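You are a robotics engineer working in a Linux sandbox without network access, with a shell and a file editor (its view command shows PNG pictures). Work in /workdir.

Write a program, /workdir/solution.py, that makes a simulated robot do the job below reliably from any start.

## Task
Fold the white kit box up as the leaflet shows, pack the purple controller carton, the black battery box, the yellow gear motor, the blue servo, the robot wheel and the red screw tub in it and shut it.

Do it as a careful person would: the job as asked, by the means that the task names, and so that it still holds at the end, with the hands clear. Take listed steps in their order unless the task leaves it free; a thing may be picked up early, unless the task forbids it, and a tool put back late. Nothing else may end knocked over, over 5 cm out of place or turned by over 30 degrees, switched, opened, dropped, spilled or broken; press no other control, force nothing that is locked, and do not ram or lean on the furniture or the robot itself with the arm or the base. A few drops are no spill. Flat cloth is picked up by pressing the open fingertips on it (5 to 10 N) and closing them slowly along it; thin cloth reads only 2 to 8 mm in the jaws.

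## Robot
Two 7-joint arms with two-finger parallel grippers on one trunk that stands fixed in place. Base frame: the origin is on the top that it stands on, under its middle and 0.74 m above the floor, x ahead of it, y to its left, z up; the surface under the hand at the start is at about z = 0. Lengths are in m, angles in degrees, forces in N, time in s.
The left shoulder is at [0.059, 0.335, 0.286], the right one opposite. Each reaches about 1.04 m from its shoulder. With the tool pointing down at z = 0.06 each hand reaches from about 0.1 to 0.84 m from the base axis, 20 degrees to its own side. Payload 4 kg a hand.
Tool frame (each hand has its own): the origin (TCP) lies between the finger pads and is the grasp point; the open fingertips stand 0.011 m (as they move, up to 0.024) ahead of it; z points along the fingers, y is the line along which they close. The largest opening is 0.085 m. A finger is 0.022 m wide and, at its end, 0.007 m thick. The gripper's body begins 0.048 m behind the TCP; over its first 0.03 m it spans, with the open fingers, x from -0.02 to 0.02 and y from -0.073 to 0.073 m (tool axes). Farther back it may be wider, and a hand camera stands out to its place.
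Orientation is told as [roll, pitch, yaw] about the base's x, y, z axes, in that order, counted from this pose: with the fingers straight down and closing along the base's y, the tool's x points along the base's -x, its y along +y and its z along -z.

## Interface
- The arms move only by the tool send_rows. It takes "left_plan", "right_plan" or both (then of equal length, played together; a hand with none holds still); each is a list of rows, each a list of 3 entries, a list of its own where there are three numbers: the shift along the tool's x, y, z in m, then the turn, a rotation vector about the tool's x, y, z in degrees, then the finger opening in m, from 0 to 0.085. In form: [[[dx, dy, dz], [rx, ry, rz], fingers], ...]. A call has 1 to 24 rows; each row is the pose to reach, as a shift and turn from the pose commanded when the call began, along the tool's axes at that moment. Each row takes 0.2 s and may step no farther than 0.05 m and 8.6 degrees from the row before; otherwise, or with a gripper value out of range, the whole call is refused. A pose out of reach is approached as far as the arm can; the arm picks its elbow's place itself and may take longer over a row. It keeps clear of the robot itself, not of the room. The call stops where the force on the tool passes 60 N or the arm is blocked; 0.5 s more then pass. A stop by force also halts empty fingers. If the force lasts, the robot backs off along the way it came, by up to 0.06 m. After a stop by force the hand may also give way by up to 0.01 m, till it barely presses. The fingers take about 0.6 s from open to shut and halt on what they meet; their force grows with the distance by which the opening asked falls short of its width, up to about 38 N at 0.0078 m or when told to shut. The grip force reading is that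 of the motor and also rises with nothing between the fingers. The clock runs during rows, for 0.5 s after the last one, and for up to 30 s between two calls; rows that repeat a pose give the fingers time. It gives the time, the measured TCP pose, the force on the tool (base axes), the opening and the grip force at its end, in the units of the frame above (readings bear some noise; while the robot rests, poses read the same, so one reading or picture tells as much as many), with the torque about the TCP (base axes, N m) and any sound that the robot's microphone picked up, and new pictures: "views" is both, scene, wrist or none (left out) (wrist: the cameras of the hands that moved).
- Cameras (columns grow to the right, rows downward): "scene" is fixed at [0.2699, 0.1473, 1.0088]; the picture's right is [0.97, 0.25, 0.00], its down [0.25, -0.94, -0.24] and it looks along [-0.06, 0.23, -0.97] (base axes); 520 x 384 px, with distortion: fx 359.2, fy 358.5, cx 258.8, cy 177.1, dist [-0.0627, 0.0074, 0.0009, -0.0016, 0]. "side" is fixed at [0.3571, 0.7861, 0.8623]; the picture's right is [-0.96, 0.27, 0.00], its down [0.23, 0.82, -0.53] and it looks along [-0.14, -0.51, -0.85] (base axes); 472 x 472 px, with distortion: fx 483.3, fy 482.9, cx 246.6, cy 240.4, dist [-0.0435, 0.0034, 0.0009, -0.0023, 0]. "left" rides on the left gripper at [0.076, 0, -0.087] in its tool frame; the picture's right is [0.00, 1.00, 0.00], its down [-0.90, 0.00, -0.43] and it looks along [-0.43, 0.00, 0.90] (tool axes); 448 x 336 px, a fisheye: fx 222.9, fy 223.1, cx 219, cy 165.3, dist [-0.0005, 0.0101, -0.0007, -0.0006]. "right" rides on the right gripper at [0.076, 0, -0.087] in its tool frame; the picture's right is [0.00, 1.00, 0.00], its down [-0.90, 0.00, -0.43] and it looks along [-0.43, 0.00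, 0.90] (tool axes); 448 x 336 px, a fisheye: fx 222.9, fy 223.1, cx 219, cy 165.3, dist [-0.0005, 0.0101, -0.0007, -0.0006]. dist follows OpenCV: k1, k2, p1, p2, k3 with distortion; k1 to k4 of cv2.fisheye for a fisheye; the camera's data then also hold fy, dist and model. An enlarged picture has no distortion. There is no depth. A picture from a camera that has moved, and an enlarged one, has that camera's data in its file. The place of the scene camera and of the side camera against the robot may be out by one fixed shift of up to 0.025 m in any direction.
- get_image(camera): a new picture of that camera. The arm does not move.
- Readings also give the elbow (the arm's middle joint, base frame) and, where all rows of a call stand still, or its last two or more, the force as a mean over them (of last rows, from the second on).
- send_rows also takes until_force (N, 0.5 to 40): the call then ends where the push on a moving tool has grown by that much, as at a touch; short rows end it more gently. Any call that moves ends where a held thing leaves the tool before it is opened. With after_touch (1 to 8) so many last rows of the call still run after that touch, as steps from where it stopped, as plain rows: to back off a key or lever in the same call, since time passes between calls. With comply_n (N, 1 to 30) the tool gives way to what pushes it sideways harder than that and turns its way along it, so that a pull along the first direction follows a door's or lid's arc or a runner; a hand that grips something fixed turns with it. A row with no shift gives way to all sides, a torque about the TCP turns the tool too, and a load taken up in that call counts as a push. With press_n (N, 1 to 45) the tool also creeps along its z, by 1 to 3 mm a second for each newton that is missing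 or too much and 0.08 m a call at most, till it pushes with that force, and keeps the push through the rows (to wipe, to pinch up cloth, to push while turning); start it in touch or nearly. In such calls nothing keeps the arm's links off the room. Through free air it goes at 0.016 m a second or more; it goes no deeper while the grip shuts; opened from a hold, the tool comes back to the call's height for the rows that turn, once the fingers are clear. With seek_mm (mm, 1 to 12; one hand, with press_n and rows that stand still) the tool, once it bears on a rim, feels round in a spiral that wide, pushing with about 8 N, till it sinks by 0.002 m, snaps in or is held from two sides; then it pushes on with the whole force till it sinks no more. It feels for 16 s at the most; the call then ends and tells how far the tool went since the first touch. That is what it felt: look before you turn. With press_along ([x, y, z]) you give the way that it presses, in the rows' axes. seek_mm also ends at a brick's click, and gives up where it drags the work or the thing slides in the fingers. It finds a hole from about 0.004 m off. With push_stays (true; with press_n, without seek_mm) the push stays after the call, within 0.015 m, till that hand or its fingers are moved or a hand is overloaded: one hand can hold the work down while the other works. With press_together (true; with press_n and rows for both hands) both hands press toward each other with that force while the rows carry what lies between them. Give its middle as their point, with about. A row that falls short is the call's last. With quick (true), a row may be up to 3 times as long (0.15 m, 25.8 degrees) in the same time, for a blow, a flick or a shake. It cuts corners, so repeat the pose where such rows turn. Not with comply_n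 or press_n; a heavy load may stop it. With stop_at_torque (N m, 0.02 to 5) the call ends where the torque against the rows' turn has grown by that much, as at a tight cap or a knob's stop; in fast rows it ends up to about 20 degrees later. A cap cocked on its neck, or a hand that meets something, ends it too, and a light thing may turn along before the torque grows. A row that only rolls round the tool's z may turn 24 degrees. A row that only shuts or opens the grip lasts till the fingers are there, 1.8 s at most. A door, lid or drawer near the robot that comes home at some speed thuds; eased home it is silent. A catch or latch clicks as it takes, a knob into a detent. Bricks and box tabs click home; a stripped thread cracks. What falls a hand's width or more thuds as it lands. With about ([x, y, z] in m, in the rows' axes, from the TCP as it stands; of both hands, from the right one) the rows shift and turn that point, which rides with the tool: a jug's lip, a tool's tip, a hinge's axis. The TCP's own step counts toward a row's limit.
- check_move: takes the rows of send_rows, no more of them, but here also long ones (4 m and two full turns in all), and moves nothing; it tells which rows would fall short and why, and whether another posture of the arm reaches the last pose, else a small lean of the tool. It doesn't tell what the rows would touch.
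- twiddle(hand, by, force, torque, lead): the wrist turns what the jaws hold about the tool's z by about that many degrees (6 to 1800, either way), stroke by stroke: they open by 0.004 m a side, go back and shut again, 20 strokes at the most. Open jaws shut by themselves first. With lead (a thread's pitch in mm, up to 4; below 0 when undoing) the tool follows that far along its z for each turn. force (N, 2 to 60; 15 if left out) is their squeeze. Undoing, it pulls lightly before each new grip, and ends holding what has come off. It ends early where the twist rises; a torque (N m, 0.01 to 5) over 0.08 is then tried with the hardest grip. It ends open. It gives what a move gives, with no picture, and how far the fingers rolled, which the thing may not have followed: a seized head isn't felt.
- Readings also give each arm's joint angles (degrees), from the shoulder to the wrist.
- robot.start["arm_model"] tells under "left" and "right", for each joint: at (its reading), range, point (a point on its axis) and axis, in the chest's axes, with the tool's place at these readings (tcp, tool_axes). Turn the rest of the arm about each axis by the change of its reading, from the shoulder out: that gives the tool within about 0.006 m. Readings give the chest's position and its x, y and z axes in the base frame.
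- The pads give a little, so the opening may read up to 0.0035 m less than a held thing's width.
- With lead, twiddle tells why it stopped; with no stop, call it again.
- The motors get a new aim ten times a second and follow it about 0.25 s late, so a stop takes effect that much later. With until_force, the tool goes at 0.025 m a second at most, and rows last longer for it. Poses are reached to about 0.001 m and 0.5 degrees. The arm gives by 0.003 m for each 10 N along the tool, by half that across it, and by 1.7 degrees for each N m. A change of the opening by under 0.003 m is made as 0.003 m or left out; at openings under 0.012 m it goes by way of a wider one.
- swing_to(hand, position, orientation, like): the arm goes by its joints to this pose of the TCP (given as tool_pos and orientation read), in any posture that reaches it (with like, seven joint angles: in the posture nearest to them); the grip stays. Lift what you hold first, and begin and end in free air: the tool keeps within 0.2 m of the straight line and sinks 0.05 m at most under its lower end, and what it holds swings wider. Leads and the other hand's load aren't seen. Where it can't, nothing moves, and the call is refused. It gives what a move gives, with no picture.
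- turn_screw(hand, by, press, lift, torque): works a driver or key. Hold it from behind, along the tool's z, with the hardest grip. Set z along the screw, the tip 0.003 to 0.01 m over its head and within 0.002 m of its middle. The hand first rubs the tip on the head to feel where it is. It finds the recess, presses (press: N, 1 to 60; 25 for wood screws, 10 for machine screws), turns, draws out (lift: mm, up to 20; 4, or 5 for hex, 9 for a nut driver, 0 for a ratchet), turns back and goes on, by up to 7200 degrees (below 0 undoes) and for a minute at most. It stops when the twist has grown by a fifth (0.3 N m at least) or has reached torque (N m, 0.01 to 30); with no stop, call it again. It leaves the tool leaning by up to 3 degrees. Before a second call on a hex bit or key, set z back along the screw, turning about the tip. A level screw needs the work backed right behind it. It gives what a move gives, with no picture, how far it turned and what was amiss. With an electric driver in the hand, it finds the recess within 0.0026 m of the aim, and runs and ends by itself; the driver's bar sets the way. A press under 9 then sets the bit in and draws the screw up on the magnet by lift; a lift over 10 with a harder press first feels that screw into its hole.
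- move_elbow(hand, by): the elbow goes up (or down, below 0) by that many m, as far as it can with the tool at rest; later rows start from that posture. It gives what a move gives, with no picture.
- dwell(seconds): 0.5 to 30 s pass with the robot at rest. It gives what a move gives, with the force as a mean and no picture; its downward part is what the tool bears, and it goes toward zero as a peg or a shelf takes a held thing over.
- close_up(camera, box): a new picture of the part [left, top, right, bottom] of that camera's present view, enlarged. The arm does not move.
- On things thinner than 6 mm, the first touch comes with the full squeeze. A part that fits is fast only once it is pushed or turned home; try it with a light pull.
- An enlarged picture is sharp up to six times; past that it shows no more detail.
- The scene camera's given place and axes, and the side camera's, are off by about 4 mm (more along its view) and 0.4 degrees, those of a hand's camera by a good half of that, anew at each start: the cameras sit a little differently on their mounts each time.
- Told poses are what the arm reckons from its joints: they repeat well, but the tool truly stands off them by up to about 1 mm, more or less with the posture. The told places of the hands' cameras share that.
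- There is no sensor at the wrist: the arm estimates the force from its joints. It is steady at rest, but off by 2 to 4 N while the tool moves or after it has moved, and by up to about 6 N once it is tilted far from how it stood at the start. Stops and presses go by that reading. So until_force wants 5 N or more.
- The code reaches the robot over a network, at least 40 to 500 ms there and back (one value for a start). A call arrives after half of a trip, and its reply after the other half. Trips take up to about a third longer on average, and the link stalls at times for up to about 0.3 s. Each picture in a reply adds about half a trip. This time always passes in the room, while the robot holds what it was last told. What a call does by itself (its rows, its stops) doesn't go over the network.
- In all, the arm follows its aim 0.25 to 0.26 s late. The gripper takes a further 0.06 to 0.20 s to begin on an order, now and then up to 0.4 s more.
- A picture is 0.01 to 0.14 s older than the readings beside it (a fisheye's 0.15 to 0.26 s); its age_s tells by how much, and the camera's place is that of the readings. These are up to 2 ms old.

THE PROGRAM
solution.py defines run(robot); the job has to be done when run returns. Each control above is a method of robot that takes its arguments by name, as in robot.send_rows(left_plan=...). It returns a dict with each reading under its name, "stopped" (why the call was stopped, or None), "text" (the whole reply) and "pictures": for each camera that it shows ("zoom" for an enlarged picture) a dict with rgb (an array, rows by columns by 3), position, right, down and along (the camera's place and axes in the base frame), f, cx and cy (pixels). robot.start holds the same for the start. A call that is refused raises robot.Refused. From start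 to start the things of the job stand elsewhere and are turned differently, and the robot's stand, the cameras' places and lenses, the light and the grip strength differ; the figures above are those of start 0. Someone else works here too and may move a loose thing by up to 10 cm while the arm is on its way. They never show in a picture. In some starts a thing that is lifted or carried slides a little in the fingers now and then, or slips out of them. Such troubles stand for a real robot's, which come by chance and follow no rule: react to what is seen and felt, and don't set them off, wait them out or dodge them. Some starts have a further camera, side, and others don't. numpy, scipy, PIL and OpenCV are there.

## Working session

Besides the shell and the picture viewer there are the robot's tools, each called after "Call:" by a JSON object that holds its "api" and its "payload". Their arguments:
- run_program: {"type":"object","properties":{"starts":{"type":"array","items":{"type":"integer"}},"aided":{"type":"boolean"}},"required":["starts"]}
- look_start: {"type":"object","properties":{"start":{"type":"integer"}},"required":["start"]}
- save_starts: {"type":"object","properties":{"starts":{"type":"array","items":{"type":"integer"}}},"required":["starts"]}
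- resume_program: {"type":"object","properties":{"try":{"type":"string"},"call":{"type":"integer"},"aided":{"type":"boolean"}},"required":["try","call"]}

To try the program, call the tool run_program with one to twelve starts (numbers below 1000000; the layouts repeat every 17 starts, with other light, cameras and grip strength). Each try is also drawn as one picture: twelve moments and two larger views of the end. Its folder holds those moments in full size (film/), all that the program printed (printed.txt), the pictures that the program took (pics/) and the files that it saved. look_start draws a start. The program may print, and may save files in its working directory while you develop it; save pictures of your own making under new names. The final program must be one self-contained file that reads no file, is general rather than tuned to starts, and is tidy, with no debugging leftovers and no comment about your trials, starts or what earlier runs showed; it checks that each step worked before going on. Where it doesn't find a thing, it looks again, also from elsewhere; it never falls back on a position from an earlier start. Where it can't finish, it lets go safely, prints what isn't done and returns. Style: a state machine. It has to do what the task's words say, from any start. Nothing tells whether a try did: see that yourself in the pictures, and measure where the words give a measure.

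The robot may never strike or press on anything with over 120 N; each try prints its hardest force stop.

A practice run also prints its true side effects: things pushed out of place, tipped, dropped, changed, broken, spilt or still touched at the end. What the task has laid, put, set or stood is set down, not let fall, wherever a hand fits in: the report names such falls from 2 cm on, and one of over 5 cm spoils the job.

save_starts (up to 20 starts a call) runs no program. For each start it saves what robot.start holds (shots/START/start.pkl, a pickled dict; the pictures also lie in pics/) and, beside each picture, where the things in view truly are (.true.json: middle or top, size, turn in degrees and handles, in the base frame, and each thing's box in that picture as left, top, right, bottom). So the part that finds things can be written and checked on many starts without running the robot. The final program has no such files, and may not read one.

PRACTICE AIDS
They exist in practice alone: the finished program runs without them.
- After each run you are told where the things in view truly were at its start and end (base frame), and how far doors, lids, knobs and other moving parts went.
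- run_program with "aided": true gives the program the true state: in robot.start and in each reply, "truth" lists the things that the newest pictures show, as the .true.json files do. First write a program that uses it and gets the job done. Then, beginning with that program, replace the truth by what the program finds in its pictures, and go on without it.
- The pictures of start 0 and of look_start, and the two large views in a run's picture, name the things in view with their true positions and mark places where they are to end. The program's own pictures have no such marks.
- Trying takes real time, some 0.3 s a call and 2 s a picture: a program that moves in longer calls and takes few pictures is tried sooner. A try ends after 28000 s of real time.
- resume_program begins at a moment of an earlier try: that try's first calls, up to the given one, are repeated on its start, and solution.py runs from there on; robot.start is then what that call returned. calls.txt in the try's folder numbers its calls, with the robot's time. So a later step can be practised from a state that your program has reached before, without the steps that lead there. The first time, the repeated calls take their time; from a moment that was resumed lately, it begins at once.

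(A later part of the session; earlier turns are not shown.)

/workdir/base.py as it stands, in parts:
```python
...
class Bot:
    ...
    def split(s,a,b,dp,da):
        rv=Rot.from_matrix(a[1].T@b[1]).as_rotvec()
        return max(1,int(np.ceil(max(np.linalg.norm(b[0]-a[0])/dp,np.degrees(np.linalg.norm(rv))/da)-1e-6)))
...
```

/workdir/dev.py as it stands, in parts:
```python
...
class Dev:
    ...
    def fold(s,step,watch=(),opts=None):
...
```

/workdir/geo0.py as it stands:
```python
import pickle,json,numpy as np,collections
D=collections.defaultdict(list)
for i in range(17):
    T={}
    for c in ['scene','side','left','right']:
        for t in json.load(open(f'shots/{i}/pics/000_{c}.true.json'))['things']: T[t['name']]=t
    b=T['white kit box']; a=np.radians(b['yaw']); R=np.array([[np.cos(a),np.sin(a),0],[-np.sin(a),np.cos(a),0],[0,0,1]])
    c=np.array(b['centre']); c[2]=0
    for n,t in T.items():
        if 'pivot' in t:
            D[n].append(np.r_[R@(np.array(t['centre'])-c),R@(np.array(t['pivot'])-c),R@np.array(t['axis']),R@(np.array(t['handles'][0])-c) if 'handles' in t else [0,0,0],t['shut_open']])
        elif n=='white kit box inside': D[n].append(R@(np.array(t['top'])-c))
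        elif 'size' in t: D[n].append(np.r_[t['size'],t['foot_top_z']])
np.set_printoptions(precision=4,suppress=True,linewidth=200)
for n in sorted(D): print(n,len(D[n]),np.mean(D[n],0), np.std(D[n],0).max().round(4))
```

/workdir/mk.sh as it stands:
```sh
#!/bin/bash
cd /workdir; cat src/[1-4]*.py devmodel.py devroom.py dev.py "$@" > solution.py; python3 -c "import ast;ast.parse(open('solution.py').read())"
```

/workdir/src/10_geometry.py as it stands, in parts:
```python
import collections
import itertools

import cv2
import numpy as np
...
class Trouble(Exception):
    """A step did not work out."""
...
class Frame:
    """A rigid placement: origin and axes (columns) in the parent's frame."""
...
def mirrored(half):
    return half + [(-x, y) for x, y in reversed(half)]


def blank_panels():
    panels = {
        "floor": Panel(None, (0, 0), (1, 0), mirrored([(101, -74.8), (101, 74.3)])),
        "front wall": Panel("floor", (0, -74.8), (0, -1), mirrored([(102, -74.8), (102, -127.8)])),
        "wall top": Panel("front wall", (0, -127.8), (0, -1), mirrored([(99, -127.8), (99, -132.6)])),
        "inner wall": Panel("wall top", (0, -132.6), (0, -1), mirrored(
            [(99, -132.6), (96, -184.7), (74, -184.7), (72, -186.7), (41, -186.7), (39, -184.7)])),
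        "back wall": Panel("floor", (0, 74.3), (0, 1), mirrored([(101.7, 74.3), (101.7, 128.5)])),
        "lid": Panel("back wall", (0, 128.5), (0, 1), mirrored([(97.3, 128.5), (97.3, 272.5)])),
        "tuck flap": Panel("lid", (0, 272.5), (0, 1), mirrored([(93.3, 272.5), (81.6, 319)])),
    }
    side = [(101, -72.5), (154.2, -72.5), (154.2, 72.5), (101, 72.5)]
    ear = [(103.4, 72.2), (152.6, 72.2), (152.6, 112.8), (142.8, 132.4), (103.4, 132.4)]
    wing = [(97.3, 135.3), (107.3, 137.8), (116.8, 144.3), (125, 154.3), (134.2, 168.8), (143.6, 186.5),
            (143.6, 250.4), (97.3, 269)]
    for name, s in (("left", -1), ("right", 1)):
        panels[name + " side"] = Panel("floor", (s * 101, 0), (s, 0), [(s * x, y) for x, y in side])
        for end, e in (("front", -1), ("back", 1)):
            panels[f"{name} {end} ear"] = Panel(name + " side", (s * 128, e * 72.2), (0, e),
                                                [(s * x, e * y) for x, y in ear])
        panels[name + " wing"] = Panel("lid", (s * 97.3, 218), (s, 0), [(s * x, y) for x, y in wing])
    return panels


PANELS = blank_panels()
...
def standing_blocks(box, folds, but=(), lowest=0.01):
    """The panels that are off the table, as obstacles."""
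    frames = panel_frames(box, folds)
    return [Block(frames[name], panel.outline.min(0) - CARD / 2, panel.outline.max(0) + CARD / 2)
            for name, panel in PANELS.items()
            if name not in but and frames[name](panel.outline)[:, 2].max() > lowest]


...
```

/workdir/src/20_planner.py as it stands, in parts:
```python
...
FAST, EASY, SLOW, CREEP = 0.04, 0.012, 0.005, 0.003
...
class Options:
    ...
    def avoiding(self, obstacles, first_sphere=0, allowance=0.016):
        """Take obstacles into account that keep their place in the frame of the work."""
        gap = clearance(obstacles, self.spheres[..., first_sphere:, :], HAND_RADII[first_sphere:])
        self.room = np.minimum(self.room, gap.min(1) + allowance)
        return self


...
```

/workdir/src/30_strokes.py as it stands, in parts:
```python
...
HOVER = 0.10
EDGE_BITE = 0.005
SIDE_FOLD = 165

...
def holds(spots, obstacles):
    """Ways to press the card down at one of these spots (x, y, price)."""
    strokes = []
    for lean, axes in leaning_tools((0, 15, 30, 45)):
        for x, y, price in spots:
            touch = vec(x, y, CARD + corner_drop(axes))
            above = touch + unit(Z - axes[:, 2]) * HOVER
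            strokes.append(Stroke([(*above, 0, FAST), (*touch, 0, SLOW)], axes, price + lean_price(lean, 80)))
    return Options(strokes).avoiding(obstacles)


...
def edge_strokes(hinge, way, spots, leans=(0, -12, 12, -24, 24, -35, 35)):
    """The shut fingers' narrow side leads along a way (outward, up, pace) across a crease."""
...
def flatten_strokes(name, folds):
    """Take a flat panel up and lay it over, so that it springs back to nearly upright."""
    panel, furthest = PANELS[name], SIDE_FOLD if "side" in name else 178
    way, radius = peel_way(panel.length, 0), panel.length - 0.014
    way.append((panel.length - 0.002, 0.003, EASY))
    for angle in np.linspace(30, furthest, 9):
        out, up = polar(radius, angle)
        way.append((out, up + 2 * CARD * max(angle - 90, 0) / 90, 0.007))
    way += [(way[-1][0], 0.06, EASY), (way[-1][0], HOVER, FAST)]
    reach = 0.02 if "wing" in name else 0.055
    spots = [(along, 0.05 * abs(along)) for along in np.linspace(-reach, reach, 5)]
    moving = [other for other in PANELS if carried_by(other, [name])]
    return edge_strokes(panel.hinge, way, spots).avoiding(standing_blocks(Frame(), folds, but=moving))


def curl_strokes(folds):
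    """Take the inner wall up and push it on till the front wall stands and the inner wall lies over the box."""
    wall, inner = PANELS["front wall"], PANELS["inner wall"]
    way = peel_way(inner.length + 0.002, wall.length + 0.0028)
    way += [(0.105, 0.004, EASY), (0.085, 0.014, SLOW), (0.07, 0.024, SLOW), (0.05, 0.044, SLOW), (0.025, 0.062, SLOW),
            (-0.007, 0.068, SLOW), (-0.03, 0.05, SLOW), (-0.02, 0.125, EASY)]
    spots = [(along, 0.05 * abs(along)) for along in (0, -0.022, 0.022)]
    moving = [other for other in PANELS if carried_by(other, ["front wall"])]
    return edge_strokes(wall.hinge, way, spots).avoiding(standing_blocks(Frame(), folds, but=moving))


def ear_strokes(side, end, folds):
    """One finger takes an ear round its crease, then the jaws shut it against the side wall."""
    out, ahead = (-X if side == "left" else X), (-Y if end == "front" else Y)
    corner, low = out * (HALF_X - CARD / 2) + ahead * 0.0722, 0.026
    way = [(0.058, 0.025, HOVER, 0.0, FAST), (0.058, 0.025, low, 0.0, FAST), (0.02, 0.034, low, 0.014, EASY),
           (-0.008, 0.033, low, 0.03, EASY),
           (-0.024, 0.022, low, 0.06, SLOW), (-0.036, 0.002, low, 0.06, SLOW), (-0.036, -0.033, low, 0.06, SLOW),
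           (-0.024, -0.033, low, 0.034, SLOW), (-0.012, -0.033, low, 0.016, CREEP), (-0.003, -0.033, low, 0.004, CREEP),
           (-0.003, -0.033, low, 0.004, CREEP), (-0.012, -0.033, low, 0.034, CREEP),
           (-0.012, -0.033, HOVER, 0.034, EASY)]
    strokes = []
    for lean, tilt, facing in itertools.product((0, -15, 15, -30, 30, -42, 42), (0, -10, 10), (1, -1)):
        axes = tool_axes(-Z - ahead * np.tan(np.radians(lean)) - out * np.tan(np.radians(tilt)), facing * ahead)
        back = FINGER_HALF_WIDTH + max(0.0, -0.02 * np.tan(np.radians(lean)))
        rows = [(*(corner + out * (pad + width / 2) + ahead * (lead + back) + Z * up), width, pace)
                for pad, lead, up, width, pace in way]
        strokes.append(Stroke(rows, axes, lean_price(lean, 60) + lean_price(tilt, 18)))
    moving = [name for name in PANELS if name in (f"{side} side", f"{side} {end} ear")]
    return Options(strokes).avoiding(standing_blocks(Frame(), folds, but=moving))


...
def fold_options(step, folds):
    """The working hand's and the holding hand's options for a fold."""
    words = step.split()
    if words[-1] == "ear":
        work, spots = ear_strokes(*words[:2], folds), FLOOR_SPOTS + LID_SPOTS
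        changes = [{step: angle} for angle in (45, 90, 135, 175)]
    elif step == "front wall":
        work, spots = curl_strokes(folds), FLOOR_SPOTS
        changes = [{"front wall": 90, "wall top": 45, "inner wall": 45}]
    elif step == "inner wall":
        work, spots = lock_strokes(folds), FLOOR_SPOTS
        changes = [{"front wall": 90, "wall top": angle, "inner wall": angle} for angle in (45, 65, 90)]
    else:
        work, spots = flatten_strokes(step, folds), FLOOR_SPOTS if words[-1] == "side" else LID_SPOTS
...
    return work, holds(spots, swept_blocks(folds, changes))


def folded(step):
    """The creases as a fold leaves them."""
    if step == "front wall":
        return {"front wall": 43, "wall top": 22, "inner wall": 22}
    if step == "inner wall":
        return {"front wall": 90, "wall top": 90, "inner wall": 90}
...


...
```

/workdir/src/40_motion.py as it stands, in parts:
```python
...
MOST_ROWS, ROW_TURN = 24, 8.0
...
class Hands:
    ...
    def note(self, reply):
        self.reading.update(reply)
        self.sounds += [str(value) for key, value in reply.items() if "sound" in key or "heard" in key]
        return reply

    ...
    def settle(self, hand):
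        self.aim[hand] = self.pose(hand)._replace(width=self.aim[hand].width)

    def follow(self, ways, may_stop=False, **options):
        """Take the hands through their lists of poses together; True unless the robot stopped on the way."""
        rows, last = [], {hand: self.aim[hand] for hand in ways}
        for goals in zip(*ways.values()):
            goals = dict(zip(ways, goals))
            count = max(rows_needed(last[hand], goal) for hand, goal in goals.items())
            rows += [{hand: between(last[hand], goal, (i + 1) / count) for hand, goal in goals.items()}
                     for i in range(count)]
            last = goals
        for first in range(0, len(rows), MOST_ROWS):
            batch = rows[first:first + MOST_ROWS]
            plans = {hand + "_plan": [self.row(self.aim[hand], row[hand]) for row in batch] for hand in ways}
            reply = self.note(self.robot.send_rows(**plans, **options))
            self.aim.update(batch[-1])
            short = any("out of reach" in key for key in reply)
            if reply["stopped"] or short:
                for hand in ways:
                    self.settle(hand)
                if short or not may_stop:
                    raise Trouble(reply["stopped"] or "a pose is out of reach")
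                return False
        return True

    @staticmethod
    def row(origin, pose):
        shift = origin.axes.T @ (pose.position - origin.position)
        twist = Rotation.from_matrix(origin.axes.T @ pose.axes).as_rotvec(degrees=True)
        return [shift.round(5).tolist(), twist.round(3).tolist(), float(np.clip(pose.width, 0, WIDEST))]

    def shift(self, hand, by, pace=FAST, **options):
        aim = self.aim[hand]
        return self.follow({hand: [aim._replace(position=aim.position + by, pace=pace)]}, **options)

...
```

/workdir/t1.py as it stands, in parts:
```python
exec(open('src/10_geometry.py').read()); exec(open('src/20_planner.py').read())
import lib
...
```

Call:
{"api": "run_program", "payload": {"starts": [1,3,14], "aided": true}}

```text
start 1: the program crashed; ended at 167 s after 102 calls; force stops 0; side effects: kit box is still touched; kit box inner is still touched; picture: runs/015_start1/film.png
truly, at the start (base frame, m): white kit box middle [0.31, 0.35, 0.001], turned 127.0 degrees; purple controller carton middle [0.608, 0.663, 0.013], turned -115.0 degrees; white kit box inside top [0.31, 0.349, 0.002], turned 127.0 degrees; black battery box middle [0.569, 0.584, 0.013], turned -118.0 degrees; yellow gear motor middle [0.539, 0.697, 0.014], turned -114.0 degrees; blue servo middle [0.502, 0.617, 0.012], turned -117.0 degrees; robot wheel middle [0.471, 0.73, 0.013], turned -113.0 degrees; red screw tub middle [0.432, 0.651, 0.014], turned -116.0 degrees; box leaflet middle [0.548, 0.109, 0.133], turned -137.0 degrees; white kit box left back ear middle [0.308, 0.188, 0.001], turned to 0.0 degrees (shut 90.0, open 0.0); white kit box left lid wing middle [0.222, 0.133, 0.001], turned to 0.0 degrees (shut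 90.0, open 0.0); white kit box left side middle [0.388, 0.249, 0.001], turned to 0.0 degrees (shut 90.0, open 0.0); white kit box right front ear middle [0.314, 0.513, 0.001], turned to -0.0 degrees (shut 90.0, open 0.0); white kit box back wall middle [0.23, 0.289, 0.001], turned to -0.0 degrees (shut 90.0, open 0.0); white kit box left front ear middle [0.468, 0.311, 0.001], turned to -0.0 degrees (shut 90.0, open 0.0); white kit box right side middle [0.233, 0.451, 0.001], turned to 0.0 degrees (shut 90.0, open 0.0)
truly, at the end (base frame, m): white kit box middle [0.314, 0.356, 0.001], turned 127.0 degrees; purple controller carton middle [0.608, 0.663, 0.013], turned -115.0 degrees; white kit box inside top [0.313, 0.355, 0.002], turned 127.0 degrees; black battery box middle [0.569, 0.584, 0.013], turned -118.0 degrees; yellow gear motor middle [0.539, 0.697, 0.014], turned -114.0 degrees; blue servo middle [0.502, 0.617, 0.012], turned -117.0 degrees; robot wheel middle [0.471, 0.73, 0.013], turned -113.0 degrees; red screw tub middle [0.432, 0.651, 0.014], turned -116.0 degrees; white kit box inner wall middle [0.351, 0.384, 0.05], turned to 21.0 degrees (shut 90.0, open 0.0); white kit box wall top middle [0.374, 0.4, 0.054], turned to 82.6 degrees (shut 90.0, open 0.0); white kit box front wall middle [0.374, 0.401, 0.028], turned to 87.3 degrees (shut 90.0, open 0.0); white kit box right back ear middle [0.169, 0.385, 0.027], turned to -21.7 degrees (shut 90.0, open 0.0); white kit box right side middle [0.253, 0.436, 0.028], turned to 91.3 degrees (shut 90.0, open 0.0); white kit box left front ear middle [0.409, 0.337, 0.027], turned to 104.0 degrees (shut 90.0, open 0.0); white kit box right front ear middle [0.322, 0.452, 0.027], turned to 104.9 degrees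 (shut 90.0, open 0.0); white kit box back wall middle [0.233, 0.295, 0.001], turned to 0.1 degrees (shut 90.0, open 0.0)
truly, parts that move: white kit box left back ear turns from 90 (shut) to 0 (open) degrees: 0 at the start, -18.9 to 172 on the way, 92.5 at the end; white kit box left lid wing turns from 90 (shut) to 0 (open) degrees: 0 at the start, 0 to 0.2 on the way, 0.2 at the end; white kit box left side turns from 90 (shut) to 0 (open) degrees: 0 at the start, 0 to 147.8 on the way, 66.2 at the end; white kit box right front ear turns from 90 (shut) to 0 (open) degrees: -0 at the start, -36.8 to 172 on the way, 104.9 at the end; white kit box back wall turns from 90 (shut) to 0 (open) degrees: -0 at the start, -1.8 to 0.2 on the way, 0.1 at the end; white kit box left front ear turns from 90 (shut) to 0 (open) degrees: -0 at the start, -19 to 172 on the way, 104 at the end; white kit box right side turns from 90 (shut) to 0 (open) degrees: 0 at the start, 0 to 154.6 on the way, 91.3 at the end; white kit box front wall turns from 90 (shut) to 0 (open) degrees: -0 at the start, -0.3 to 93.2 on the way, 87.3 at the end
Traceback (most recent call last):
  File "solution.py", line 923, in run
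    d.fold('inner wall',(1,3,5,7,8,10))
    ~~~~~~^^^^^^^^^^^^^^^^^^^^^^^^^^^^^
  File "solution.py", line 906, in fold
    H.follow({w.hand:wp[i0:i+1]}); i0=i+1
    ~~~~~~~~^^^^^^^^^^^^^^^^^^^^^
  File "solution.py", line 771, in follow
    raise Trouble(reply["stopped"] or "a pose is out of reach")
<run_path>.Trouble: stopped in row 7 (left hand): the held thing left the tool; the commanded pose is now the measured one

start 3: the program ran to its end; ended at 145 s after 70 calls; force stops 0; side effects: none; picture: runs/015_start3/film.png
truly, at the start (base frame, m): white kit box middle [0.293, 0.362, 0.001], turned 130.0 degrees; purple controller carton middle [0.611, 0.609, 0.013], turned -147.0 degrees; white kit box inside top [0.292, 0.362, 0.002], turned 130.0 degrees; black battery box middle [0.536, 0.562, 0.013], turned -150.0 degrees; yellow gear motor middle [0.571, 0.673, 0.014], turned -146.0 degrees; blue servo middle [0.497, 0.625, 0.012], turned -149.0 degrees; robot wheel middle [0.531, 0.738, 0.013], turned -145.0 degrees; red screw tub middle [0.456, 0.691, 0.014], turned -148.0 degrees; goods tray middle [0.533, 0.65, 0.005], turned -148.0 degrees; box leaflet middle [0.509, 0.189, 0.133], turned -128.0 degrees; white kit box inner wall middle [0.414, 0.464, 0.001], turned to -0.0 degrees (shut 90.0, open 0.0); white kit box right front ear middle [0.289, 0.525, 0.001], turned to -0.0 degrees (shut 90.0, open 0.0); white kit box wall top middle [0.392, 0.446, 0.001], turned to -0.0 degrees (shut 90.0, open 0.0); white kit box front wall middle [0.37, 0.427, 0.001], turned to -0.0 degrees (shut 90.0, open 0.0); white kit box left back ear middle [0.297, 0.2, 0.001], turned to 0.0 degrees (shut 90.0, open 0.0); white kit box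 left lid wing middle [0.214, 0.142, 0.001], turned to 0.0 degrees (shut 90.0, open 0.0)
truly, at the end (base frame, m): white kit box middle [0.295, 0.363, 0.001], turned 129.0 degrees; purple controller carton middle [0.611, 0.609, 0.013], turned -147.0 degrees; white kit box inside top [0.294, 0.362, 0.002], turned 129.0 degrees; black battery box middle [0.536, 0.562, 0.013], turned -150.0 degrees; yellow gear motor middle [0.571, 0.673, 0.014], turned -146.0 degrees; blue servo middle [0.497, 0.625, 0.012], turned -149.0 degrees; robot wheel middle [0.531, 0.738, 0.013], turned -145.0 degrees; red screw tub middle [0.456, 0.691, 0.014], turned -148.0 degrees; white kit box right side middle [0.228, 0.445, 0.027], turned to 80.4 degrees (shut 90.0, open 0.0); white kit box left side middle [0.363, 0.281, 0.027], turned to 78.1 degrees (shut 90.0, open 0.0); white kit box back wall middle [0.217, 0.299, 0.001], turned to 0.1 degrees (shut 90.0, open 0.0); white kit box left back ear middle [0.289, 0.213, 0.026], turned to -11.5 degrees (shut 90.0, open 0.0); white kit box right front ear middle [0.299, 0.515, 0.025], turned to -19.6 degrees (shut 90.0, open 0.0); white kit box right back ear middle [0.146, 0.389, 0.025], turned to -19.7 degrees (shut 90.0, open 0.0); white kit box front wall middle [0.374, 0.427, 0.001], turned to 0.0 degrees (shut 90.0, open 0.0); white kit box wall top middle [0.396, 0.446, 0.001], turned to 0.0 degrees (shut 90.0, open 0.0)
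truly, parts that move: white kit box inner wall turns from 90 (shut) to 0 (open) degrees: -0 at the start, -0 to -0 on the way, -0 at the end; white kit box right front ear turns from 90 (shut) to 0 (open) degrees: -0 at the start, -32.1 to 0.1 on the way, -19.6 at the end; white kit box wall top turns from 90 (shut) to 0 (open) degrees: -0 at the start, -0 to -0 on the way, 0 at the end; white kit box front wall turns from 90 (shut) to 0 (open) degrees: -0 at the start, -0 to 0.1 on the way, 0 at the end; white kit box left back ear turns from 90 (shut) to 0 (open) degrees: 0 at the start, -25.7 to 0 on the way, -11.5 at the end; white kit box left lid wing turns from 90 (shut) to 0 (open) degrees: 0 at the start, 0 to 171.6 on the way, 90.4 at the end; white kit box lid flap turns from 90 (shut) to 0 (open) degrees: 0 at the start, 0 to 0.1 on the way, 0.1 at the end; white kit box lid turns from 90 (shut) to 0 (open) degrees: 0 at the start, -0.2 to 0.2 on the way, -0.2 at the end

start 14: the program ran to its end; ended at 128 s after 68 calls; force stops 0; side effects: none; picture: runs/015_start14/film.png
truly, at the start (base frame, m): white kit box middle [0.274, 0.33, 0.001], turned 124.0 degrees; purple controller carton middle [0.538, 0.54, 0.013], turned -149.0 degrees; white kit box inside top [0.273, 0.33, 0.002], turned 124.0 degrees; black battery box middle [0.462, 0.496, 0.013], turned -152.0 degrees; yellow gear motor middle [0.501, 0.606, 0.014], turned -148.0 degrees; blue servo middle [0.425, 0.56, 0.012], turned -151.0 degrees; robot wheel middle [0.463, 0.672, 0.013], turned -147.0 degrees; red screw tub middle [0.386, 0.628, 0.014], turned -150.0 degrees; box leaflet middle [0.43, 0.055, 0.133], turned -137.0 degrees; white kit box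 left back ear middle [0.262, 0.169, 0.001], turned to 0.0 degrees (shut 90.0, open 0.0); white kit box left side middle [0.345, 0.225, 0.001], turned to 0.0 degrees (shut 90.0, open 0.0); white kit box left lid wing middle [0.173, 0.119, 0.001], turned to 0.0 degrees (shut 90.0, open 0.0); white kit box left front ear middle [0.429, 0.282, 0.001], turned to -0.0 degrees (shut 90.0, open 0.0); white kit box right front ear middle [0.287, 0.493, 0.001], turned to -0.0 degrees (shut 90.0, open 0.0); white kit box back wall middle [0.19, 0.274, 0.001], turned to -0.0 degrees (shut 90.0, open 0.0); goods tray middle [0.462, 0.584, 0.005], turned -150.0 degrees
truly, at the end (base frame, m): white kit box middle [0.276, 0.33, 0.001], turned 122.0 degrees; purple controller carton middle [0.538, 0.54, 0.013], turned -149.0 degrees; white kit box inside top [0.275, 0.33, 0.002], turned 122.0 degrees; black battery box middle [0.462, 0.496, 0.013], turned -152.0 degrees; yellow gear motor middle [0.501, 0.606, 0.014], turned -148.0 degrees; blue servo middle [0.425, 0.56, 0.012], turned -151.0 degrees; robot wheel middle [0.463, 0.672, 0.013], turned -147.0 degrees; red screw tub middle [0.386, 0.628, 0.014], turned -150.0 degrees; white kit box right side middle [0.22, 0.421, 0.027], turned to 77.2 degrees (shut 90.0, open 0.0); white kit box left back ear middle [0.252, 0.182, 0.025], turned to -11.5 degrees (shut 90.0, open 0.0); white kit box left side middle [0.333, 0.239, 0.027], turned to 76.3 degrees (shut 90.0, open 0.0); white kit box right front ear middle [0.301, 0.48, 0.025], turned to -14.3 degrees (shut 90.0, open 0.0); white kit box back wall middle [0.191, 0.276, 0.001], turned to 0.0 degrees (shut 90.0, open 0.0); white kit box right back ear middle [0.132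, 0.374, 0.025], turned to -14.6 degrees (shut 90.0, open 0.0); white kit box left lid wing middle [0.157, 0.14, 0.022], turned to 88.5 degrees (shut 90.0, open 0.0); white kit box front wall middle [0.362, 0.384, 0.001], turned to 0.0 degrees (shut 90.0, open 0.0)
truly, parts that move: white kit box left back ear turns from 90 (shut) to 0 (open) degrees: 0 at the start, -24.5 to 0 on the way, -11.5 at the end; white kit box left side turns from 90 (shut) to 0 (open) degrees: 0 at the start, 0 to 150.2 on the way, 76.3 at the end; white kit box left lid wing turns from 90 (shut) to 0 (open) degrees: 0 at the start, 0 to 172 on the way, 88.5 at the end; white kit box left front ear turns from 90 (shut) to 0 (open) degrees: -0 at the start, -24.5 to -0 on the way, -11.5 at the end; white kit box right front ear turns from 90 (shut) to 0 (open) degrees: -0 at the start, -27.9 to 0.1 on the way, -14.3 at the end; white kit box back wall turns from 90 (shut) to 0 (open) degrees: -0 at the start, -0.1 to 0.3 on the way, 0 at the end; white kit box lid flap turns from 90 (shut) to 0 (open) degrees: 0 at the start, 0 to 0 on the way, 0 at the end; white kit box lid turns from 90 (shut) to 0 (open) degrees: 0 at the start, -0.1 to 0.2 on the way, -0.1 at the end
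```

```bash
cd /workdir && cat > L.sh <<'EOF'
#!/bin/bash
n=${1:-$(ls runs | tail -1 | cut -c1-3)}
for d in runs/${n}_*; do echo "# $d"; cat $d/log.txt 2>/dev/null | sed 's/ \[\]$//' | cut -c1-${W:-160}; done
EOF
chmod +x L.sh; ./L.sh
```

```text
# runs/015_start1
== left side right 0.024 z [ 0.   -0.21 -0.98] at [-0.1602  0.    ] hold [ 0.075 -0.05 ] [ 0.    0.26 -0.97]
  peel lean 12 [-4.8 -0.4  0.8] [-2.6 -0.   2.6] t 17.6 [0.31  0.351] 127 0 ls=26
  20 lag[-1.7 -0.6  6.2] w0.0000 t 22.7 [0.31  0.351] 127 0 ls=148 lbe=-19 lfe=-19
  done t 25.6 [0.31  0.351] 127 0 ls=75 lbe=-8 lfe=-8
== right side left 0.025 z [ 0.    0.21 -0.98] at [ 0.1602 -0.0275] hold [-0.03  0.05] [-0.   -0.26 -0.97]
  peel lean 12 [ 3.5 -1.7  0.6] [ 1.9 -2.   2.2] t 40.0 [0.312 0.351] 127 0 rs=26 lbe=-8 ls=75
  20 lag[ 2.  -0.2  7.3] w0.0000 t 45.1 [0.312 0.351] 127 0 rs=155 rfe=-37 lbe=-8 ls=75 rbe=-37
  done t 48.5 [0.311 0.35 ] 127 0 rs=82 rfe=-25 lbe=-8 ls=75 rbe=-26
== left front ear left 0.026 z [ 0.  0. -1.] at [-0.1072 -0.1162] hold [-0.03  0.2 ] [ 0.18  0.18 -0.97]
  6 lag[ 0.4 -0.5  0.1] w0.0605 t 65.6 [0.31  0.353] 127 0 lfe=131 ls=79 lbe=-8
  10 lag[ 1.8 -0.1  0. ] w0.0067 t 68.0 [0.311 0.352] 127 0 lfe=172 ls=89 lbe=-8
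  done t 72.1 [0.311 0.352] 127 0 lfe=93 ls=65 lbe=-7
== right front ear left 0.027 z [ 0.    0.26 -0.97] at [ 0.1072 -0.1162] hold [-0.03  0.2 ] [ 0.18  0.18 -0.97]
  6 lag[-0.2 -0.3  0.2] w0.0600 t 85.7 [0.311 0.352] 127 0 rfe=129 rs=83 lbe=-7
  10 lag[-0.3 -0.2  0.6] w0.0065 t 88.1 [0.311 0.352] 127 0 rfe=172 rs=90 lbe=-7
  done t 92.0 [0.311 0.352] 127 0 rfe=93 rs=78 lbe=-7 bw=-2
== left back ear right 0.027 z [ 0.  0. -1.] at [-0.1072  0.1162] hold [0.03 0.  ] [ 0.    0.26 -0.97]
  10 lag[-0.2  0.4 -0.5] w0.0065 t 108.9 [0.311 0.352] 127 0 lbe=172 ls=90 rs=82 rfe=93 lfe=93
  done t 112.8 [0.311 0.352] 127 0 lbe=93 ls=66 rfe=93 rs=82 lfe=93
== front wall left 0.02 z [-0.21  0.   -0.98] at [ 0.022  -0.1927] hold [0.03 0.05] [ 0.18 -0.18 -0.97]
  peel lean -12 [ 0.4 -2.8  1. ] [ 0.7 -2.1  1.6] t 130.0 [0.312 0.353] 127 0 iw=6 wt=15 rs=82 rbe=-23 lbe=93 rfe=93
  13 lag[-0.2 -0.4  0.7] w0.0000 t 133.0 [0.311 0.353] 127 0 iw=19 wt=51 fw=4 rs=82 rbe=-23 rfe=93 lbe=92
  14 lag[ 0.2 -0.8  0.9] w0.0000 t 134.9 [0.311 0.353] 127 0 iw=16 wt=51 fw=23 rfe=93 rs=82 rbe=-23 lbe=92
  15 lag[ 0.1 -0.7  0.7] w0.0000 t 137.0 [0.311 0.353] 127 0 iw=15 wt=51 fw=50 rfe=93 rs=82 rbe=-23 lbe=92
  16 lag[ 0.3 -0.1  0.7] w0.0000 t 139.1 [0.311 0.353] 127 0 iw=14 wt=48 fw=79 rfe=93 rs=82 rbe=-23 lbe=92
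  17 lag[ 0.1 -4.7  6.9] w0.0000 t 141.0 [0.311 0.353] 127 0 wt=62 iw=21 fw=92 rfe=104 rs=85 rbe=-23 lbe=92
  done t 144.5 [0.311 0.352] 127 0 iw=8 wt=31 rfe=93 lbe=92 fw=45 rbe=-23 rs=81
== inner wall left 0.019 z [ 0.21  0.   -0.98] at [ 0.     -0.1048] hold [0.075 0.05 ] [ 0.35 -0.35 -0.87]
  1 lag[-0.2 -0.4  0.1] w0.0140 t 158.3 [0.311 0.353] 127 0 iw=8 rbe=-22 rs=82 wt=31 fw=45 rfe=93 lfe=93
  3 lag[-0.2 -0.3  0.1] w0.0600 t 161.4 [0.311 0.353] 127 0 iw=10 wt=42 rbe=-22 rs=81 fw=77 lfe=93 rfe=93
  5 lag[0.5 1.2 2.5] w0.0767 t 163.9 [0.311 0.353] 127 0 wt=58 iw=21 fw=93 rbe=-22 rs=83 lfe=114 rfe=114
# runs/015_start14
== tuck flap right -0.011 z [ 0.21  0.   -0.98] at [0.    0.325] hold [-0.03  0.15] [ 0.35  0.35 -0.87]
  peel lean -12 [0.  1.3 0.7] [-0.8 -0.2  0.1] t 20.1 [0.274 0.33 ] 124 0 
  peel lean -12 [-0.4  1.2  0.6] [-0.5 -0.3  0.6] t 26.0 [0.274 0.33 ] 124 0 
  peel lean -12 [-0.2  1.3  0.8] [-0.4 -0.4 -0.2] t 32.0 [0.274 0.33 ] 124 0 
  20 lag[-0.7 -0.1  0.1] w0.0000 t 37.1 [0.274 0.33 ] 124 0 
  done t 40.2 [0.274 0.33 ] 124 0 
== left wing right 0.007 z [ 0.    0.41 -0.91] at [-0.1496  0.218 ] hold [0.03 0.15] [ 0.    0.71 -0.71]
  peel lean -24 [-3.9 -0.4  0.2] [-2.2  0.2  1.7] t 67.7 [0.273 0.33 ] 124 0 llw=26
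  20 lag[0.3 0.2 0.7] w0.0000 t 72.6 [0.273 0.33 ] 124 0 llw=172
  done t 75.9 [0.274 0.33 ] 124 0 llw=88
== left side right 0.019 z [ 0.   -0.41 -0.91] at [-0.1602  0.    ] hold [ 0.03 -0.05] [ 0.    0.26 -0.97]
  peel lean 24 [-4.   0.1  0.1] [-3.3  0.2  1.3] t 96.8 [0.274 0.33 ] 124 0 ls=25
  20 lag[-2.7 -0.1  6.4] w0.0000 t 101.9 [0.274 0.33 ] 124 0 ls=150 lbe=-24 lfe=-24
  done t 104.9 [0.274 0.33 ] 124 0 ls=76 lbe=-12 lfe=-12
== right side left 0.023 z [ 0.    0.41 -0.91] at [0.1602 0.    ] hold [-0.075  0.05 ] [-0.   -0.26 -0.97]
  peel lean 24 [ 4.2 -2.4  0.4] [0.1 0.2 0.1] t 119.6 [0.276 0.331] 123 0 rs=23 lbe=-12 ls=76 llw=88 lfe=-12
  20 lag[ 1.8 -0.1  5.7] w0.0000 t 124.7 [0.278 0.332] 122 0 rs=152 lbe=-12 ls=76 rfe=-28 rbe=-28 llw=88
  done t 127.6 [0.276 0.33 ] 122 0 rs=77 lbe=-12 ls=76 rfe=-14 rbe=-15 llw=88
# runs/015_start3
== tuck flap right 0.001 z [ 0.41  0.   -0.91] at [0.    0.325] hold [0.03 0.15] [ 0.    0.71 -0.71]
  peel lean -24 [0.  1.5 0.2] [-0.5  0.8  0.2] t 23.4 [0.292 0.362] 130 0 
  peel lean -24 [-0.3  1.5  0.3] [-0.4  0.  -0. ] t 30.2 [0.292 0.362] 130 0 
  peel lean -24 [-0.4  1.5  0.1] [-0.1 -0.1 -0.1] t 37.1 [0.292 0.362] 130 0 
  20 lag[-0.4  0.6 -0.1] w0.0000 t 42.8 [0.292 0.362] 130 0 
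  done t 46.6 [0.292 0.362] 130 0 
== left wing right -0.001 z [ 0.    0.41 -0.91] at [-0.1496  0.238 ] hold [0.03 0.15] [ 0.    0.71 -0.71]
  peel lean -24 [-4.3  0.4  0.1] [-2.2  0.9  1.7] t 64.9 [0.292 0.362] 130 0 llw=26
  20 lag[0.5 0.3 0.7] w0.0000 t 70.4 [0.292 0.362] 130 0 llw=172
  done t 74.3 [0.293 0.362] 130 0 llw=90
== left side right 0.006 z [ 0.   -0.57 -0.82] at [-0.1602  0.0275] hold [0.03 0.  ] [ 0.    0.26 -0.97]
  peel lean 35 [-3.8  0.1 -0. ] [0.4 0.4 0.5] t 96.4 [0.293 0.362] 130 0 ls=5
  peel lean 35 [-4.  -0.2  0.1] [-0.7 -0.1  0.1] t 103.6 [0.293 0.362] 130 0 ls=28
  20 lag[-2.2 -0.2  7.3] w0.0000 t 109.3 [0.293 0.362] 130 0 ls=150 lbe=-26 lfe=-26
  done t 113.1 [0.293 0.362] 130 0 ls=78 lbe=-12 lfe=-12
== right side left 0.018 z [ 0.    0.57 -0.82] at [0.1602 0.    ] hold [-0.03  0.05] [ 0.  0. -1.]
  peel lean 35 [ 3.3 -1.6 -0.1] [ 1.4 -1.3  1.3] t 134.1 [0.296 0.363] 129 0 rs=27 ls=78 lbe=-12
  20 lag[ 1.4 -0.4  5.3] w0.0000 t 139.8 [0.296 0.363] 129 0 rs=153 rfe=-32 ls=78 lbe=-12 rbe=-32
  done t 144.2 [0.295 0.363] 129 0 rs=80 ls=78 lbe=-12 rfe=-20 rbe=-20
```

```bash
cd /workdir && python3 geo0.py | grep "kit box" | cut -c14-150
```

```text
 17 [0.202 0.149 0.002 0.    0.002] 0.0
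 back wall 3 [-0.0002  0.101   0.001   0.0002  0.0743  0.001   0.9998  0.0066  0.      0.      0.      0.     90.      0.    ] 0.0048
 front wall 12 [-0.0001 -0.1014  0.001   0.0001 -0.0748  0.001  -1.001   0.0005  0.      0.      0.      0.     90.      0.    ] 0.0041
 inner wall 12 [-0.0004 -0.1587  0.001  -0.0004 -0.1326  0.001  -1.0007  0.0023  0.     -0.0003 -0.177   0.001  90.      0.    ] 0.0039
 inside 17 [-0.0001  0.0011  0.002 ] 0.0004
 left back ear 12 [-0.1272  0.1003  0.001  -0.1278  0.0721  0.001   0.9995 -0.001   0.     -0.1163  0.122   0.001  90.      0.    ] 0.006
 left front ear 13 [-0.1275 -0.1015  0.001  -0.1281 -0.0723  0.001  -0.9998  0.0013  0.     -0.1167 -0.1243  0.001  90.      0.    ] 0.00
 left lid wing 11 [-0.1184  0.2019  0.001  -0.0975  0.1989  0.001   0.0004  1.      0.     -0.1356  0.2149  0.001  90.      0.    ] 0.006
 left side 12 [-0.1277  0.      0.001  -0.1011 -0.      0.001   0.0014  0.9997  0.      0.      0.      0.     90.      0.    ] 0.0064
 right back ear 2 [ 0.1274  0.1004  0.001   0.128   0.0718  0.001   0.9992 -0.0065  0.      0.1232  0.122   0.001  90.      0.    ] 0.004
 right front ear 9 [ 0.1273 -0.1017  0.001   0.128  -0.0724  0.001  -1.0011  0.0008  0.      0.1229 -0.1244  0.001  90.      0.    ] 0.00
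 right lid wing 1 [ 0.1176  0.2019  0.001   0.0969  0.1985  0.001  -0.0017 -1.0022  0.      0.1353  0.2148  0.001  90.      0.    ] 0.0
 right side 3 [ 0.1271 -0.0002  0.001   0.1006 -0.      0.001  -0.0004 -0.9988  0.      0.      0.      0.     90.      0.    ] 0.0095
 wall top 13 [-0.0002 -0.1302  0.001  -0.0001 -0.1278  0.001  -1.0008  0.0021  0.      0.      0.      0.     90.      0.    ] 0.0038
```

```bash
cd /workdir
python3 - <<'EOF'
g=open('src/10_geometry.py').read()
g=g.replace('(101.7, 74.3), (101.7, 128.5)','(101.7, 74.3), (101.7, 127.7)')
g=g.replace('(0, 128.5), (0, 1), mirrored([(97.3, 128.5), (97.3, 272.5)])','(0, 127.7), (0, 1), mirrored([(97.3, 127.7), (97.3, 269.7)])')
g=g.replace('(0, 272.5), (0, 1), mirrored([(93.3, 272.5), (81.6, 319)])','(0, 269.7), (0, 1), mirrored([(93.3, 269.7), (81.6, 315)])')
g=g.replace('''[(97.3, 135.3), (107.3, 137.8), (116.8, 144.3), (125, 154.3), (134.2, 168.8), (143.6, 186.5),
            (143.6, 250.4), (97.3, 269)]''','''[(97.3, 134.3), (107.3, 136.8), (116.8, 143.2), (125, 153), (134.2, 167.3), (143.2, 184.8),
            (143.2, 248), (97.3, 266.3)]''').replace('(s * 97.3, 218)','(s * 97.3, 216.5)')
open('src/10_geometry.py','w').write(g)
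s=open('src/30_strokes.py').read()
s=s.replace('''    panel, furthest = PANELS[name], SIDE_FOLD if "side" in name else 178
''','''    panel, furthest = PANELS[name], SIDE_FOLD if "side" in name else 182
''')
s=s.replace("SIDE_FOLD = 165","SIDE_FOLD = 184")
s=s.replace("reach = 0.02 if \"wing\" in name else 0.055","reach = {\"wing\": 0.02, \"side\": 0.03, \"flap\": 0.055}[name.split()[-1]]")
s=s.replace('''    return edge_strokes(panel.hinge, way, spots).avoiding(standing_blocks(Frame(), folds, but=moving))


def curl''','''    flat = {**folds, **{other: 172 if other == name else -85 for other in moving}}
    return edge_strokes(panel.hinge, way, spots).avoiding(standing_blocks(Frame(), flat, but=[name]))


def curl''')
s=s.replace("(-0.007, 0.068, SLOW), (-0.03, 0.05, SLOW), (-0.02, 0.125, EASY)]","(-0.007, 0.068, SLOW), (-0.028, 0.06, SLOW), (-0.02, 0.125, EASY)]")
a=s.index("    way = [(0.058, 0.025, HOVER"); b=s.index("    strokes = []\n    for lean, tilt")
s=s[:a]+'''    way = [(0.049, -0.006, HOVER, 0.0, FAST), (0.049, -0.006, low, 0.0, FAST), (0.032, 0.015, low, 0.0, EASY),
           (0.005, 0.028, low, 0.014, EASY), (-0.008, 0.033, low, 0.03, EASY), (-0.024, 0.022, low, 0.054, SLOW),
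           (-0.036, 0.002, low, 0.054, SLOW), (-0.036, -0.033, low, 0.054, SLOW), (-0.024, -0.033, low, 0.03, SLOW),
           (-0.012, -0.033, low, 0.016, CREEP), (-0.004, -0.033, low, 0.004, CREEP), (-0.004, -0.033, low, 0.004, CREEP),
           (-0.045, -0.033, low, 0.044, SLOW), (-0.045, -0.033, HOVER, 0.044, EASY)]
'''+s[b:]
s=s.replace('''    return {step: 76 if step.endswith("side") else 86}''','''    if step.endswith("side"):
        return {step: 86, step[:-4] + "front ear": -42, step[:-4] + "back ear": -42}
    return {step: 90}''')
s=s.replace('''        changes = [{step: angle} for angle in (90, 125, 150 if words[-1] == "side" else 175)]''','''        changes = [{step: angle} for angle in (90, 135, 172)]
        if words[-1] == "side":
            changes.append({step: 170, words[0] + " front ear": -85, words[0] + " back ear": -85})''')
s=s.replace("changes = [{step: angle} for angle in (45, 90, 135, 175)]","changes = [{step: angle} for angle in (0, 45, 90, 135, 175)]")
open('src/30_strokes.py','w').write(s)
m=open('src/40_motion.py').read()
a=m.index("        for first in range(0, len(rows), MOST_ROWS):"); b=m.index("    @staticmethod\n    def row(")
m=m[:a]+'''        while rows:
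            batch = rows[:MOST_ROWS]
            plans = {hand + "_plan": [self.row(self.aim[hand], row[hand]) for row in batch] for hand in ways}
            reply = self.note(self.robot.send_rows(**plans, **options))
            self.aim.update(batch[-1])
            stop, short = reply["stopped"] or "", any("out of reach" in key for key in reply)
            if not stop and not short:
                rows = rows[MOST_ROWS:]
                continue
            for hand in ways:
                self.settle(hand)
            if may_stop and not short:
                return False
            if "left the tool" not in stop:
                raise Trouble(stop or "a pose is out of reach")
            rest = rows[int(re.search(r"row (\\d+)", stop).group(1)):] or rows[-1:]
            return self.follow({hand: [row[hand] for row in rest] for hand in ways}, **options)
        return True

'''+m[b:]
open('src/40_motion.py','w').write(m)
g=open('src/10_geometry.py').read().replace('import itertools\n','import itertools\nimport re\n',1)
open('src/10_geometry.py','w').write(g)
EOF
cat > e7.py <<'EOF'
def run(robot):
    global SIDE_FOLD
    d=Dev(robot)
    SIDE_FOLD=184; d.fold('left side',(-3,))
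    SIDE_FOLD=190; d.fold('right side',(-3,))
    d.fold('left front ear',(11,12))
    d.fold('right front ear',(11,))
    d.fold('left back ear',(11,))
    d.fold('front wall',(16,17))
    d.fold('inner wall',(5,6,7,8,10))
    d.fold('tuck flap',(-3,))
    d.fold('left wing',(-3,))
EOF
./mk.sh e7.py
```

```text
(no output)
```

Call:
{"api": "run_program", "payload": {"starts": [1], "aided": true}}

```text
start 1: the program crashed; ended at 171 s after 104 calls; force stops 0; side effects: none; picture: runs/016_start1/film.png
truly, at the start (base frame, m): white kit box middle [0.31, 0.35, 0.001], turned 127.0 degrees; purple controller carton middle [0.608, 0.663, 0.013], turned -115.0 degrees; white kit box inside top [0.31, 0.349, 0.002], turned 127.0 degrees; black battery box middle [0.569, 0.584, 0.013], turned -118.0 degrees; yellow gear motor middle [0.539, 0.697, 0.014], turned -114.0 degrees; blue servo middle [0.502, 0.617, 0.012], turned -117.0 degrees; robot wheel middle [0.471, 0.73, 0.013], turned -113.0 degrees; red screw tub middle [0.432, 0.651, 0.014], turned -116.0 degrees; box leaflet middle [0.548, 0.109, 0.133], turned -137.0 degrees; white kit box left back ear middle [0.308, 0.188, 0.001], turned to 0.0 degrees (shut 90.0, open 0.0); white kit box left lid wing middle [0.222, 0.133, 0.001], turned to 0.0 degrees (shut 90.0, open 0.0); white kit box left side middle [0.388, 0.249, 0.001], turned to 0.0 degrees (shut 90.0, open 0.0); white kit box right front ear middle [0.314, 0.513, 0.001], turned to -0.0 degrees (shut 90.0, open 0.0); white kit box back wall middle [0.23, 0.289, 0.001], turned to -0.0 degrees (shut 90.0, open 0.0); white kit box left front ear middle [0.468, 0.311, 0.001], turned to -0.0 degrees (shut 90.0, open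 0.0); white kit box right side middle [0.233, 0.451, 0.001], turned to 0.0 degrees (shut 90.0, open 0.0)
truly, at the end (base frame, m): white kit box middle [0.305, 0.358, 0.001], turned 129.0 degrees; purple controller carton middle [0.608, 0.663, 0.013], turned -115.0 degrees; white kit box inside top [0.304, 0.357, 0.002], turned 129.0 degrees; black battery box middle [0.569, 0.584, 0.013], turned -118.0 degrees; yellow gear motor middle [0.539, 0.697, 0.014], turned -114.0 degrees; blue servo middle [0.502, 0.617, 0.012], turned -117.0 degrees; robot wheel middle [0.471, 0.73, 0.013], turned -113.0 degrees; red screw tub middle [0.432, 0.651, 0.014], turned -116.0 degrees; white kit box inner wall middle [0.37, 0.411, 0.057], turned to 59.2 degrees (shut 90.0, open 0.0); white kit box wall top middle [0.388, 0.426, 0.045], turned to 46.6 degrees (shut 90.0, open 0.0); white kit box front wall middle [0.376, 0.416, 0.022], turned to 50.8 degrees (shut 90.0, open 0.0); white kit box left front ear middle [0.409, 0.346, 0.03], turned to 88.7 degrees (shut 90.0, open 0.0); white kit box left back ear middle [0.297, 0.254, 0.03], turned to 91.3 degrees (shut 90.0, open 0.0); white kit box right front ear middle [0.315, 0.461, 0.029], turned to 88.9 degrees (shut 90.0, open 0.0); white kit box back wall middle [0.226, 0.294, 0.001], turned to 0.0 degrees (shut 90.0, open 0.0); white kit box right back ear middle [0.156, 0.392, 0.026], turned to -39.4 degrees (shut 90.0, open 0.0)
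truly, parts that move: white kit box left back ear turns from 90 (shut) to 0 (open) degrees: 0 at the start, -47.9 to 172 on the way, 91.3 at the end; white kit box left lid wing turns from 90 (shut) to 0 (open) degrees: 0 at the start, 0 to 0.4 on the way, 0.4 at the end; white kit box left side turns from 90 (shut) to 0 (open) degrees: 0 at the start, 0 to 157.6 on the way, 83.3 at the end; white kit box right front ear turns from 90 (shut) to 0 (open) degrees: -0 at the start, -76.8 to 172 on the way, 88.9 at the end; white kit box back wall turns from 90 (shut) to 0 (open) degrees: -0 at the start, -0.6 to 0.6 on the way, 0 at the end; white kit box left front ear turns from 90 (shut) to 0 (open) degrees: -0 at the start, -48 to 172.1 on the way, 88.7 at the end; white kit box right side turns from 90 (shut) to 0 (open) degrees: 0 at the start, 0 to 166.1 on the way, 88.8 at the end; white kit box front wall turns from 90 (shut) to 0 (open) degrees: -0 at the start, -3.6 to 91.1 on the way, 50.8 at the end
Traceback (most recent call last):
  File "solution.py", line 933, in run
    d.fold('tuck flap',(-3,))
    ~~~~~~^^^^^^^^^^^^^^^^^^^
  File "solution.py", line 901, in fold
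    H.bring([w,h],s.box,standing_blocks(s.box,s.folds))
    ~~~~~~~^^^^^^^^^^^^^^^^^^^^^^^^^^^^^^^^^^^^^^^^^^^^
  File "solution.py", line 853, in bring
    self.swing(hand, postures)
    ~~~~~~~~~~^^^^^^^^^^^^^^^^
  File "solution.py", line 815, in swing
    reply = self.note(self.robot.swing_to(hand=hand, position=position.tolist(), orientation=angles.tolist(),
                      ~~~~~~~~~~~~~~~~~~~^^^^^^^^^^^^^^^^^^^^^^^^^^^^^^^^^^^^^^^^^^^^^^^^^^^^^^^^^^^^^^^^^^^^
Refused: it found no way there; nothing moved
```

```bash
cd /workdir && ./L.sh
```

```text
# runs/016_start1
== left side right 0.021 z [ 0.   -0.21 -0.98] at [-0.1602 -0.03  ] hold [ 0.075 -0.05 ] [ 0.    0.5  -0.87]
  peel lean 12 [-4.5  0.1  0.7] [-4.4  0.1  1.8] t 18.1 [0.31 0.35] 127 0 ls=25
  20 lag[-1.7 -0.7 15.7] w0.0000 t 23.2 [0.311 0.351] 127 0 ls=158 lfe=-48 lbe=-48
  done t 26.3 [0.311 0.351] 127 0 ls=84 lfe=-34 lbe=-36
== right side left 0.016 z [ 0.    0.41 -0.91] at [0.1602 0.03  ] hold [-0.075  0.05 ] [-0.   -0.26 -0.97]
  peel lean 24 [ 3.  -1.4  0.1] [ 1.6 -1.2  1.3] t 41.3 [0.314 0.352] 127 0 lbe=-34 rs=25 ls=84 lfe=-33
  20 lag[-1.4 -0.8 11.3] w0.0000 t 46.4 [0.314 0.352] 127 0 rs=166 rbe=-82 lbe=-34 ls=84 rfe=-77
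  done t 49.8 [0.313 0.351] 127 0 rs=86 lbe=-34 ls=84 rbe=-40 rfe=-37
== left front ear left 0.026 z [ 0.  0. -1.] at [-0.1122 -0.1112] hold [-0.075  0.2  ] [ 0.  0. -1.]
  11 lag[ 0.8 -0.4  0.6] w0.0065 t 67.3 [0.312 0.352] 127 0 lfe=172 ls=90 lbe=-34
  12 lag[-0.3 -0.1  0.4] w0.0440 t 69.0 [0.312 0.352] 127 0 lfe=129 ls=92 lbe=-34
  done t 72.3 [0.312 0.352] 128 0 lfe=90 ls=84 lbe=-34
== right front ear left 0.026 z [ 0.    0.26 -0.97] at [ 0.1122 -0.1112] hold [-0.075  0.2  ] [ 0.  0. -1.]
  11 lag[ 0.9 -1.   0.3] w0.0065 t 87.7 [0.311 0.352] 128 1 rfe=172 rs=91 lbe=-35 fw=-3
  done t 92.0 [0.313 0.351] 127 1 rfe=92 rs=86 lbe=-34 fw=-4
== left back ear left 0.026 z [ 0.    0.26 -0.97] at [-0.1122  0.1166] hold [-0.075  0.25 ] [ 0.  0. -1.]
  11 lag[ 0.3 -0.7  0.2] w0.0065 t 108.4 [0.312 0.353] 127 1 lbe=172 ls=89 lfe=90 fw=-3
  done t 112.7 [0.306 0.357] 129 1 lbe=92 ls=83 lfe=90 fw=-4
== front wall left 0.021 z [-0.21  0.   -0.98] at [ 0.022  -0.1927] hold [-0.03  0.  ] [-0.   -0.5  -0.87]
  peel lean -12 [-0.1 -2.8  0.7] [ 0.1 -0.6  1.1] t 131.5 [0.306 0.359] 129 0 iw=5 lbe=91 ls=83 wt=17 lfe=90 rfe=92
  16 lag[-0.3  0.7  1.3] w0.0000 t 139.0 [0.306 0.359] 129 0 iw=11 wt=44 fw=82 lbe=91 ls=83 rfe=92 lfe=90
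  17 lag[-0.2 -1.6  2.5] w0.0000 t 140.7 [0.306 0.359] 129 0 iw=23 wt=51 fw=91 lbe=91 ls=84 rfe=101 lfe=96
  done t 143.8 [0.305 0.358] 129 0 iw=8 lbe=91 wt=27 ls=83 rfe=92 fw=45 lfe=90
== inner wall left 0.021 z [ 0.21  0.   -0.98] at [ 0.     -0.1048] hold [0.03 0.05] [ 0.35 -0.35 -0.87]
  5 lag[0.3 0.1 1.4] w0.0760 t 160.4 [0.305 0.359] 129 0 wt=53 iw=34 fw=91 lfe=96 rfe=98 lbe=91 rs=86
  6 lag[0.2 0.8 1.8] w0.0765 t 162.0 [0.305 0.359] 129 0 wt=61 fw=91 iw=53 lfe=94 rfe=94 lbe=91 rs=87
  7 lag[ 0.2 -0.4  1.8] w0.0500 t 163.3 [0.305 0.36 ] 129 0 wt=85 iw=49 fw=88 lfe=90 rfe=90 lbe=91 rs=89
  8 lag[0.8 0.5 1.3] w0.0260 t 164.4 [0.305 0.36 ] 129 0 wt=92 iw=63 fw=89 lfe=90 rfe=90 lbe=91 rs=89
  10 lag[ 0.7 -0.2  2.5] w0.0120 t 165.7 [0.305 0.36 ] 129 0 wt=79 iw=93 fw=90 lfe=90 rfe=90 lbe=91 rs=89
  done t 170.2 [0.305 0.358] 129 0 wt=68 iw=96 fw=89 lfe=90 lbe=91 rfe=90 rbe=-39
== tuck flap right 0.016 z [ 0.21  0.   -0.98] at [0.    0.321] hold [-0.075  0.15 ] [ 0.35  0.35 -0.87]
```

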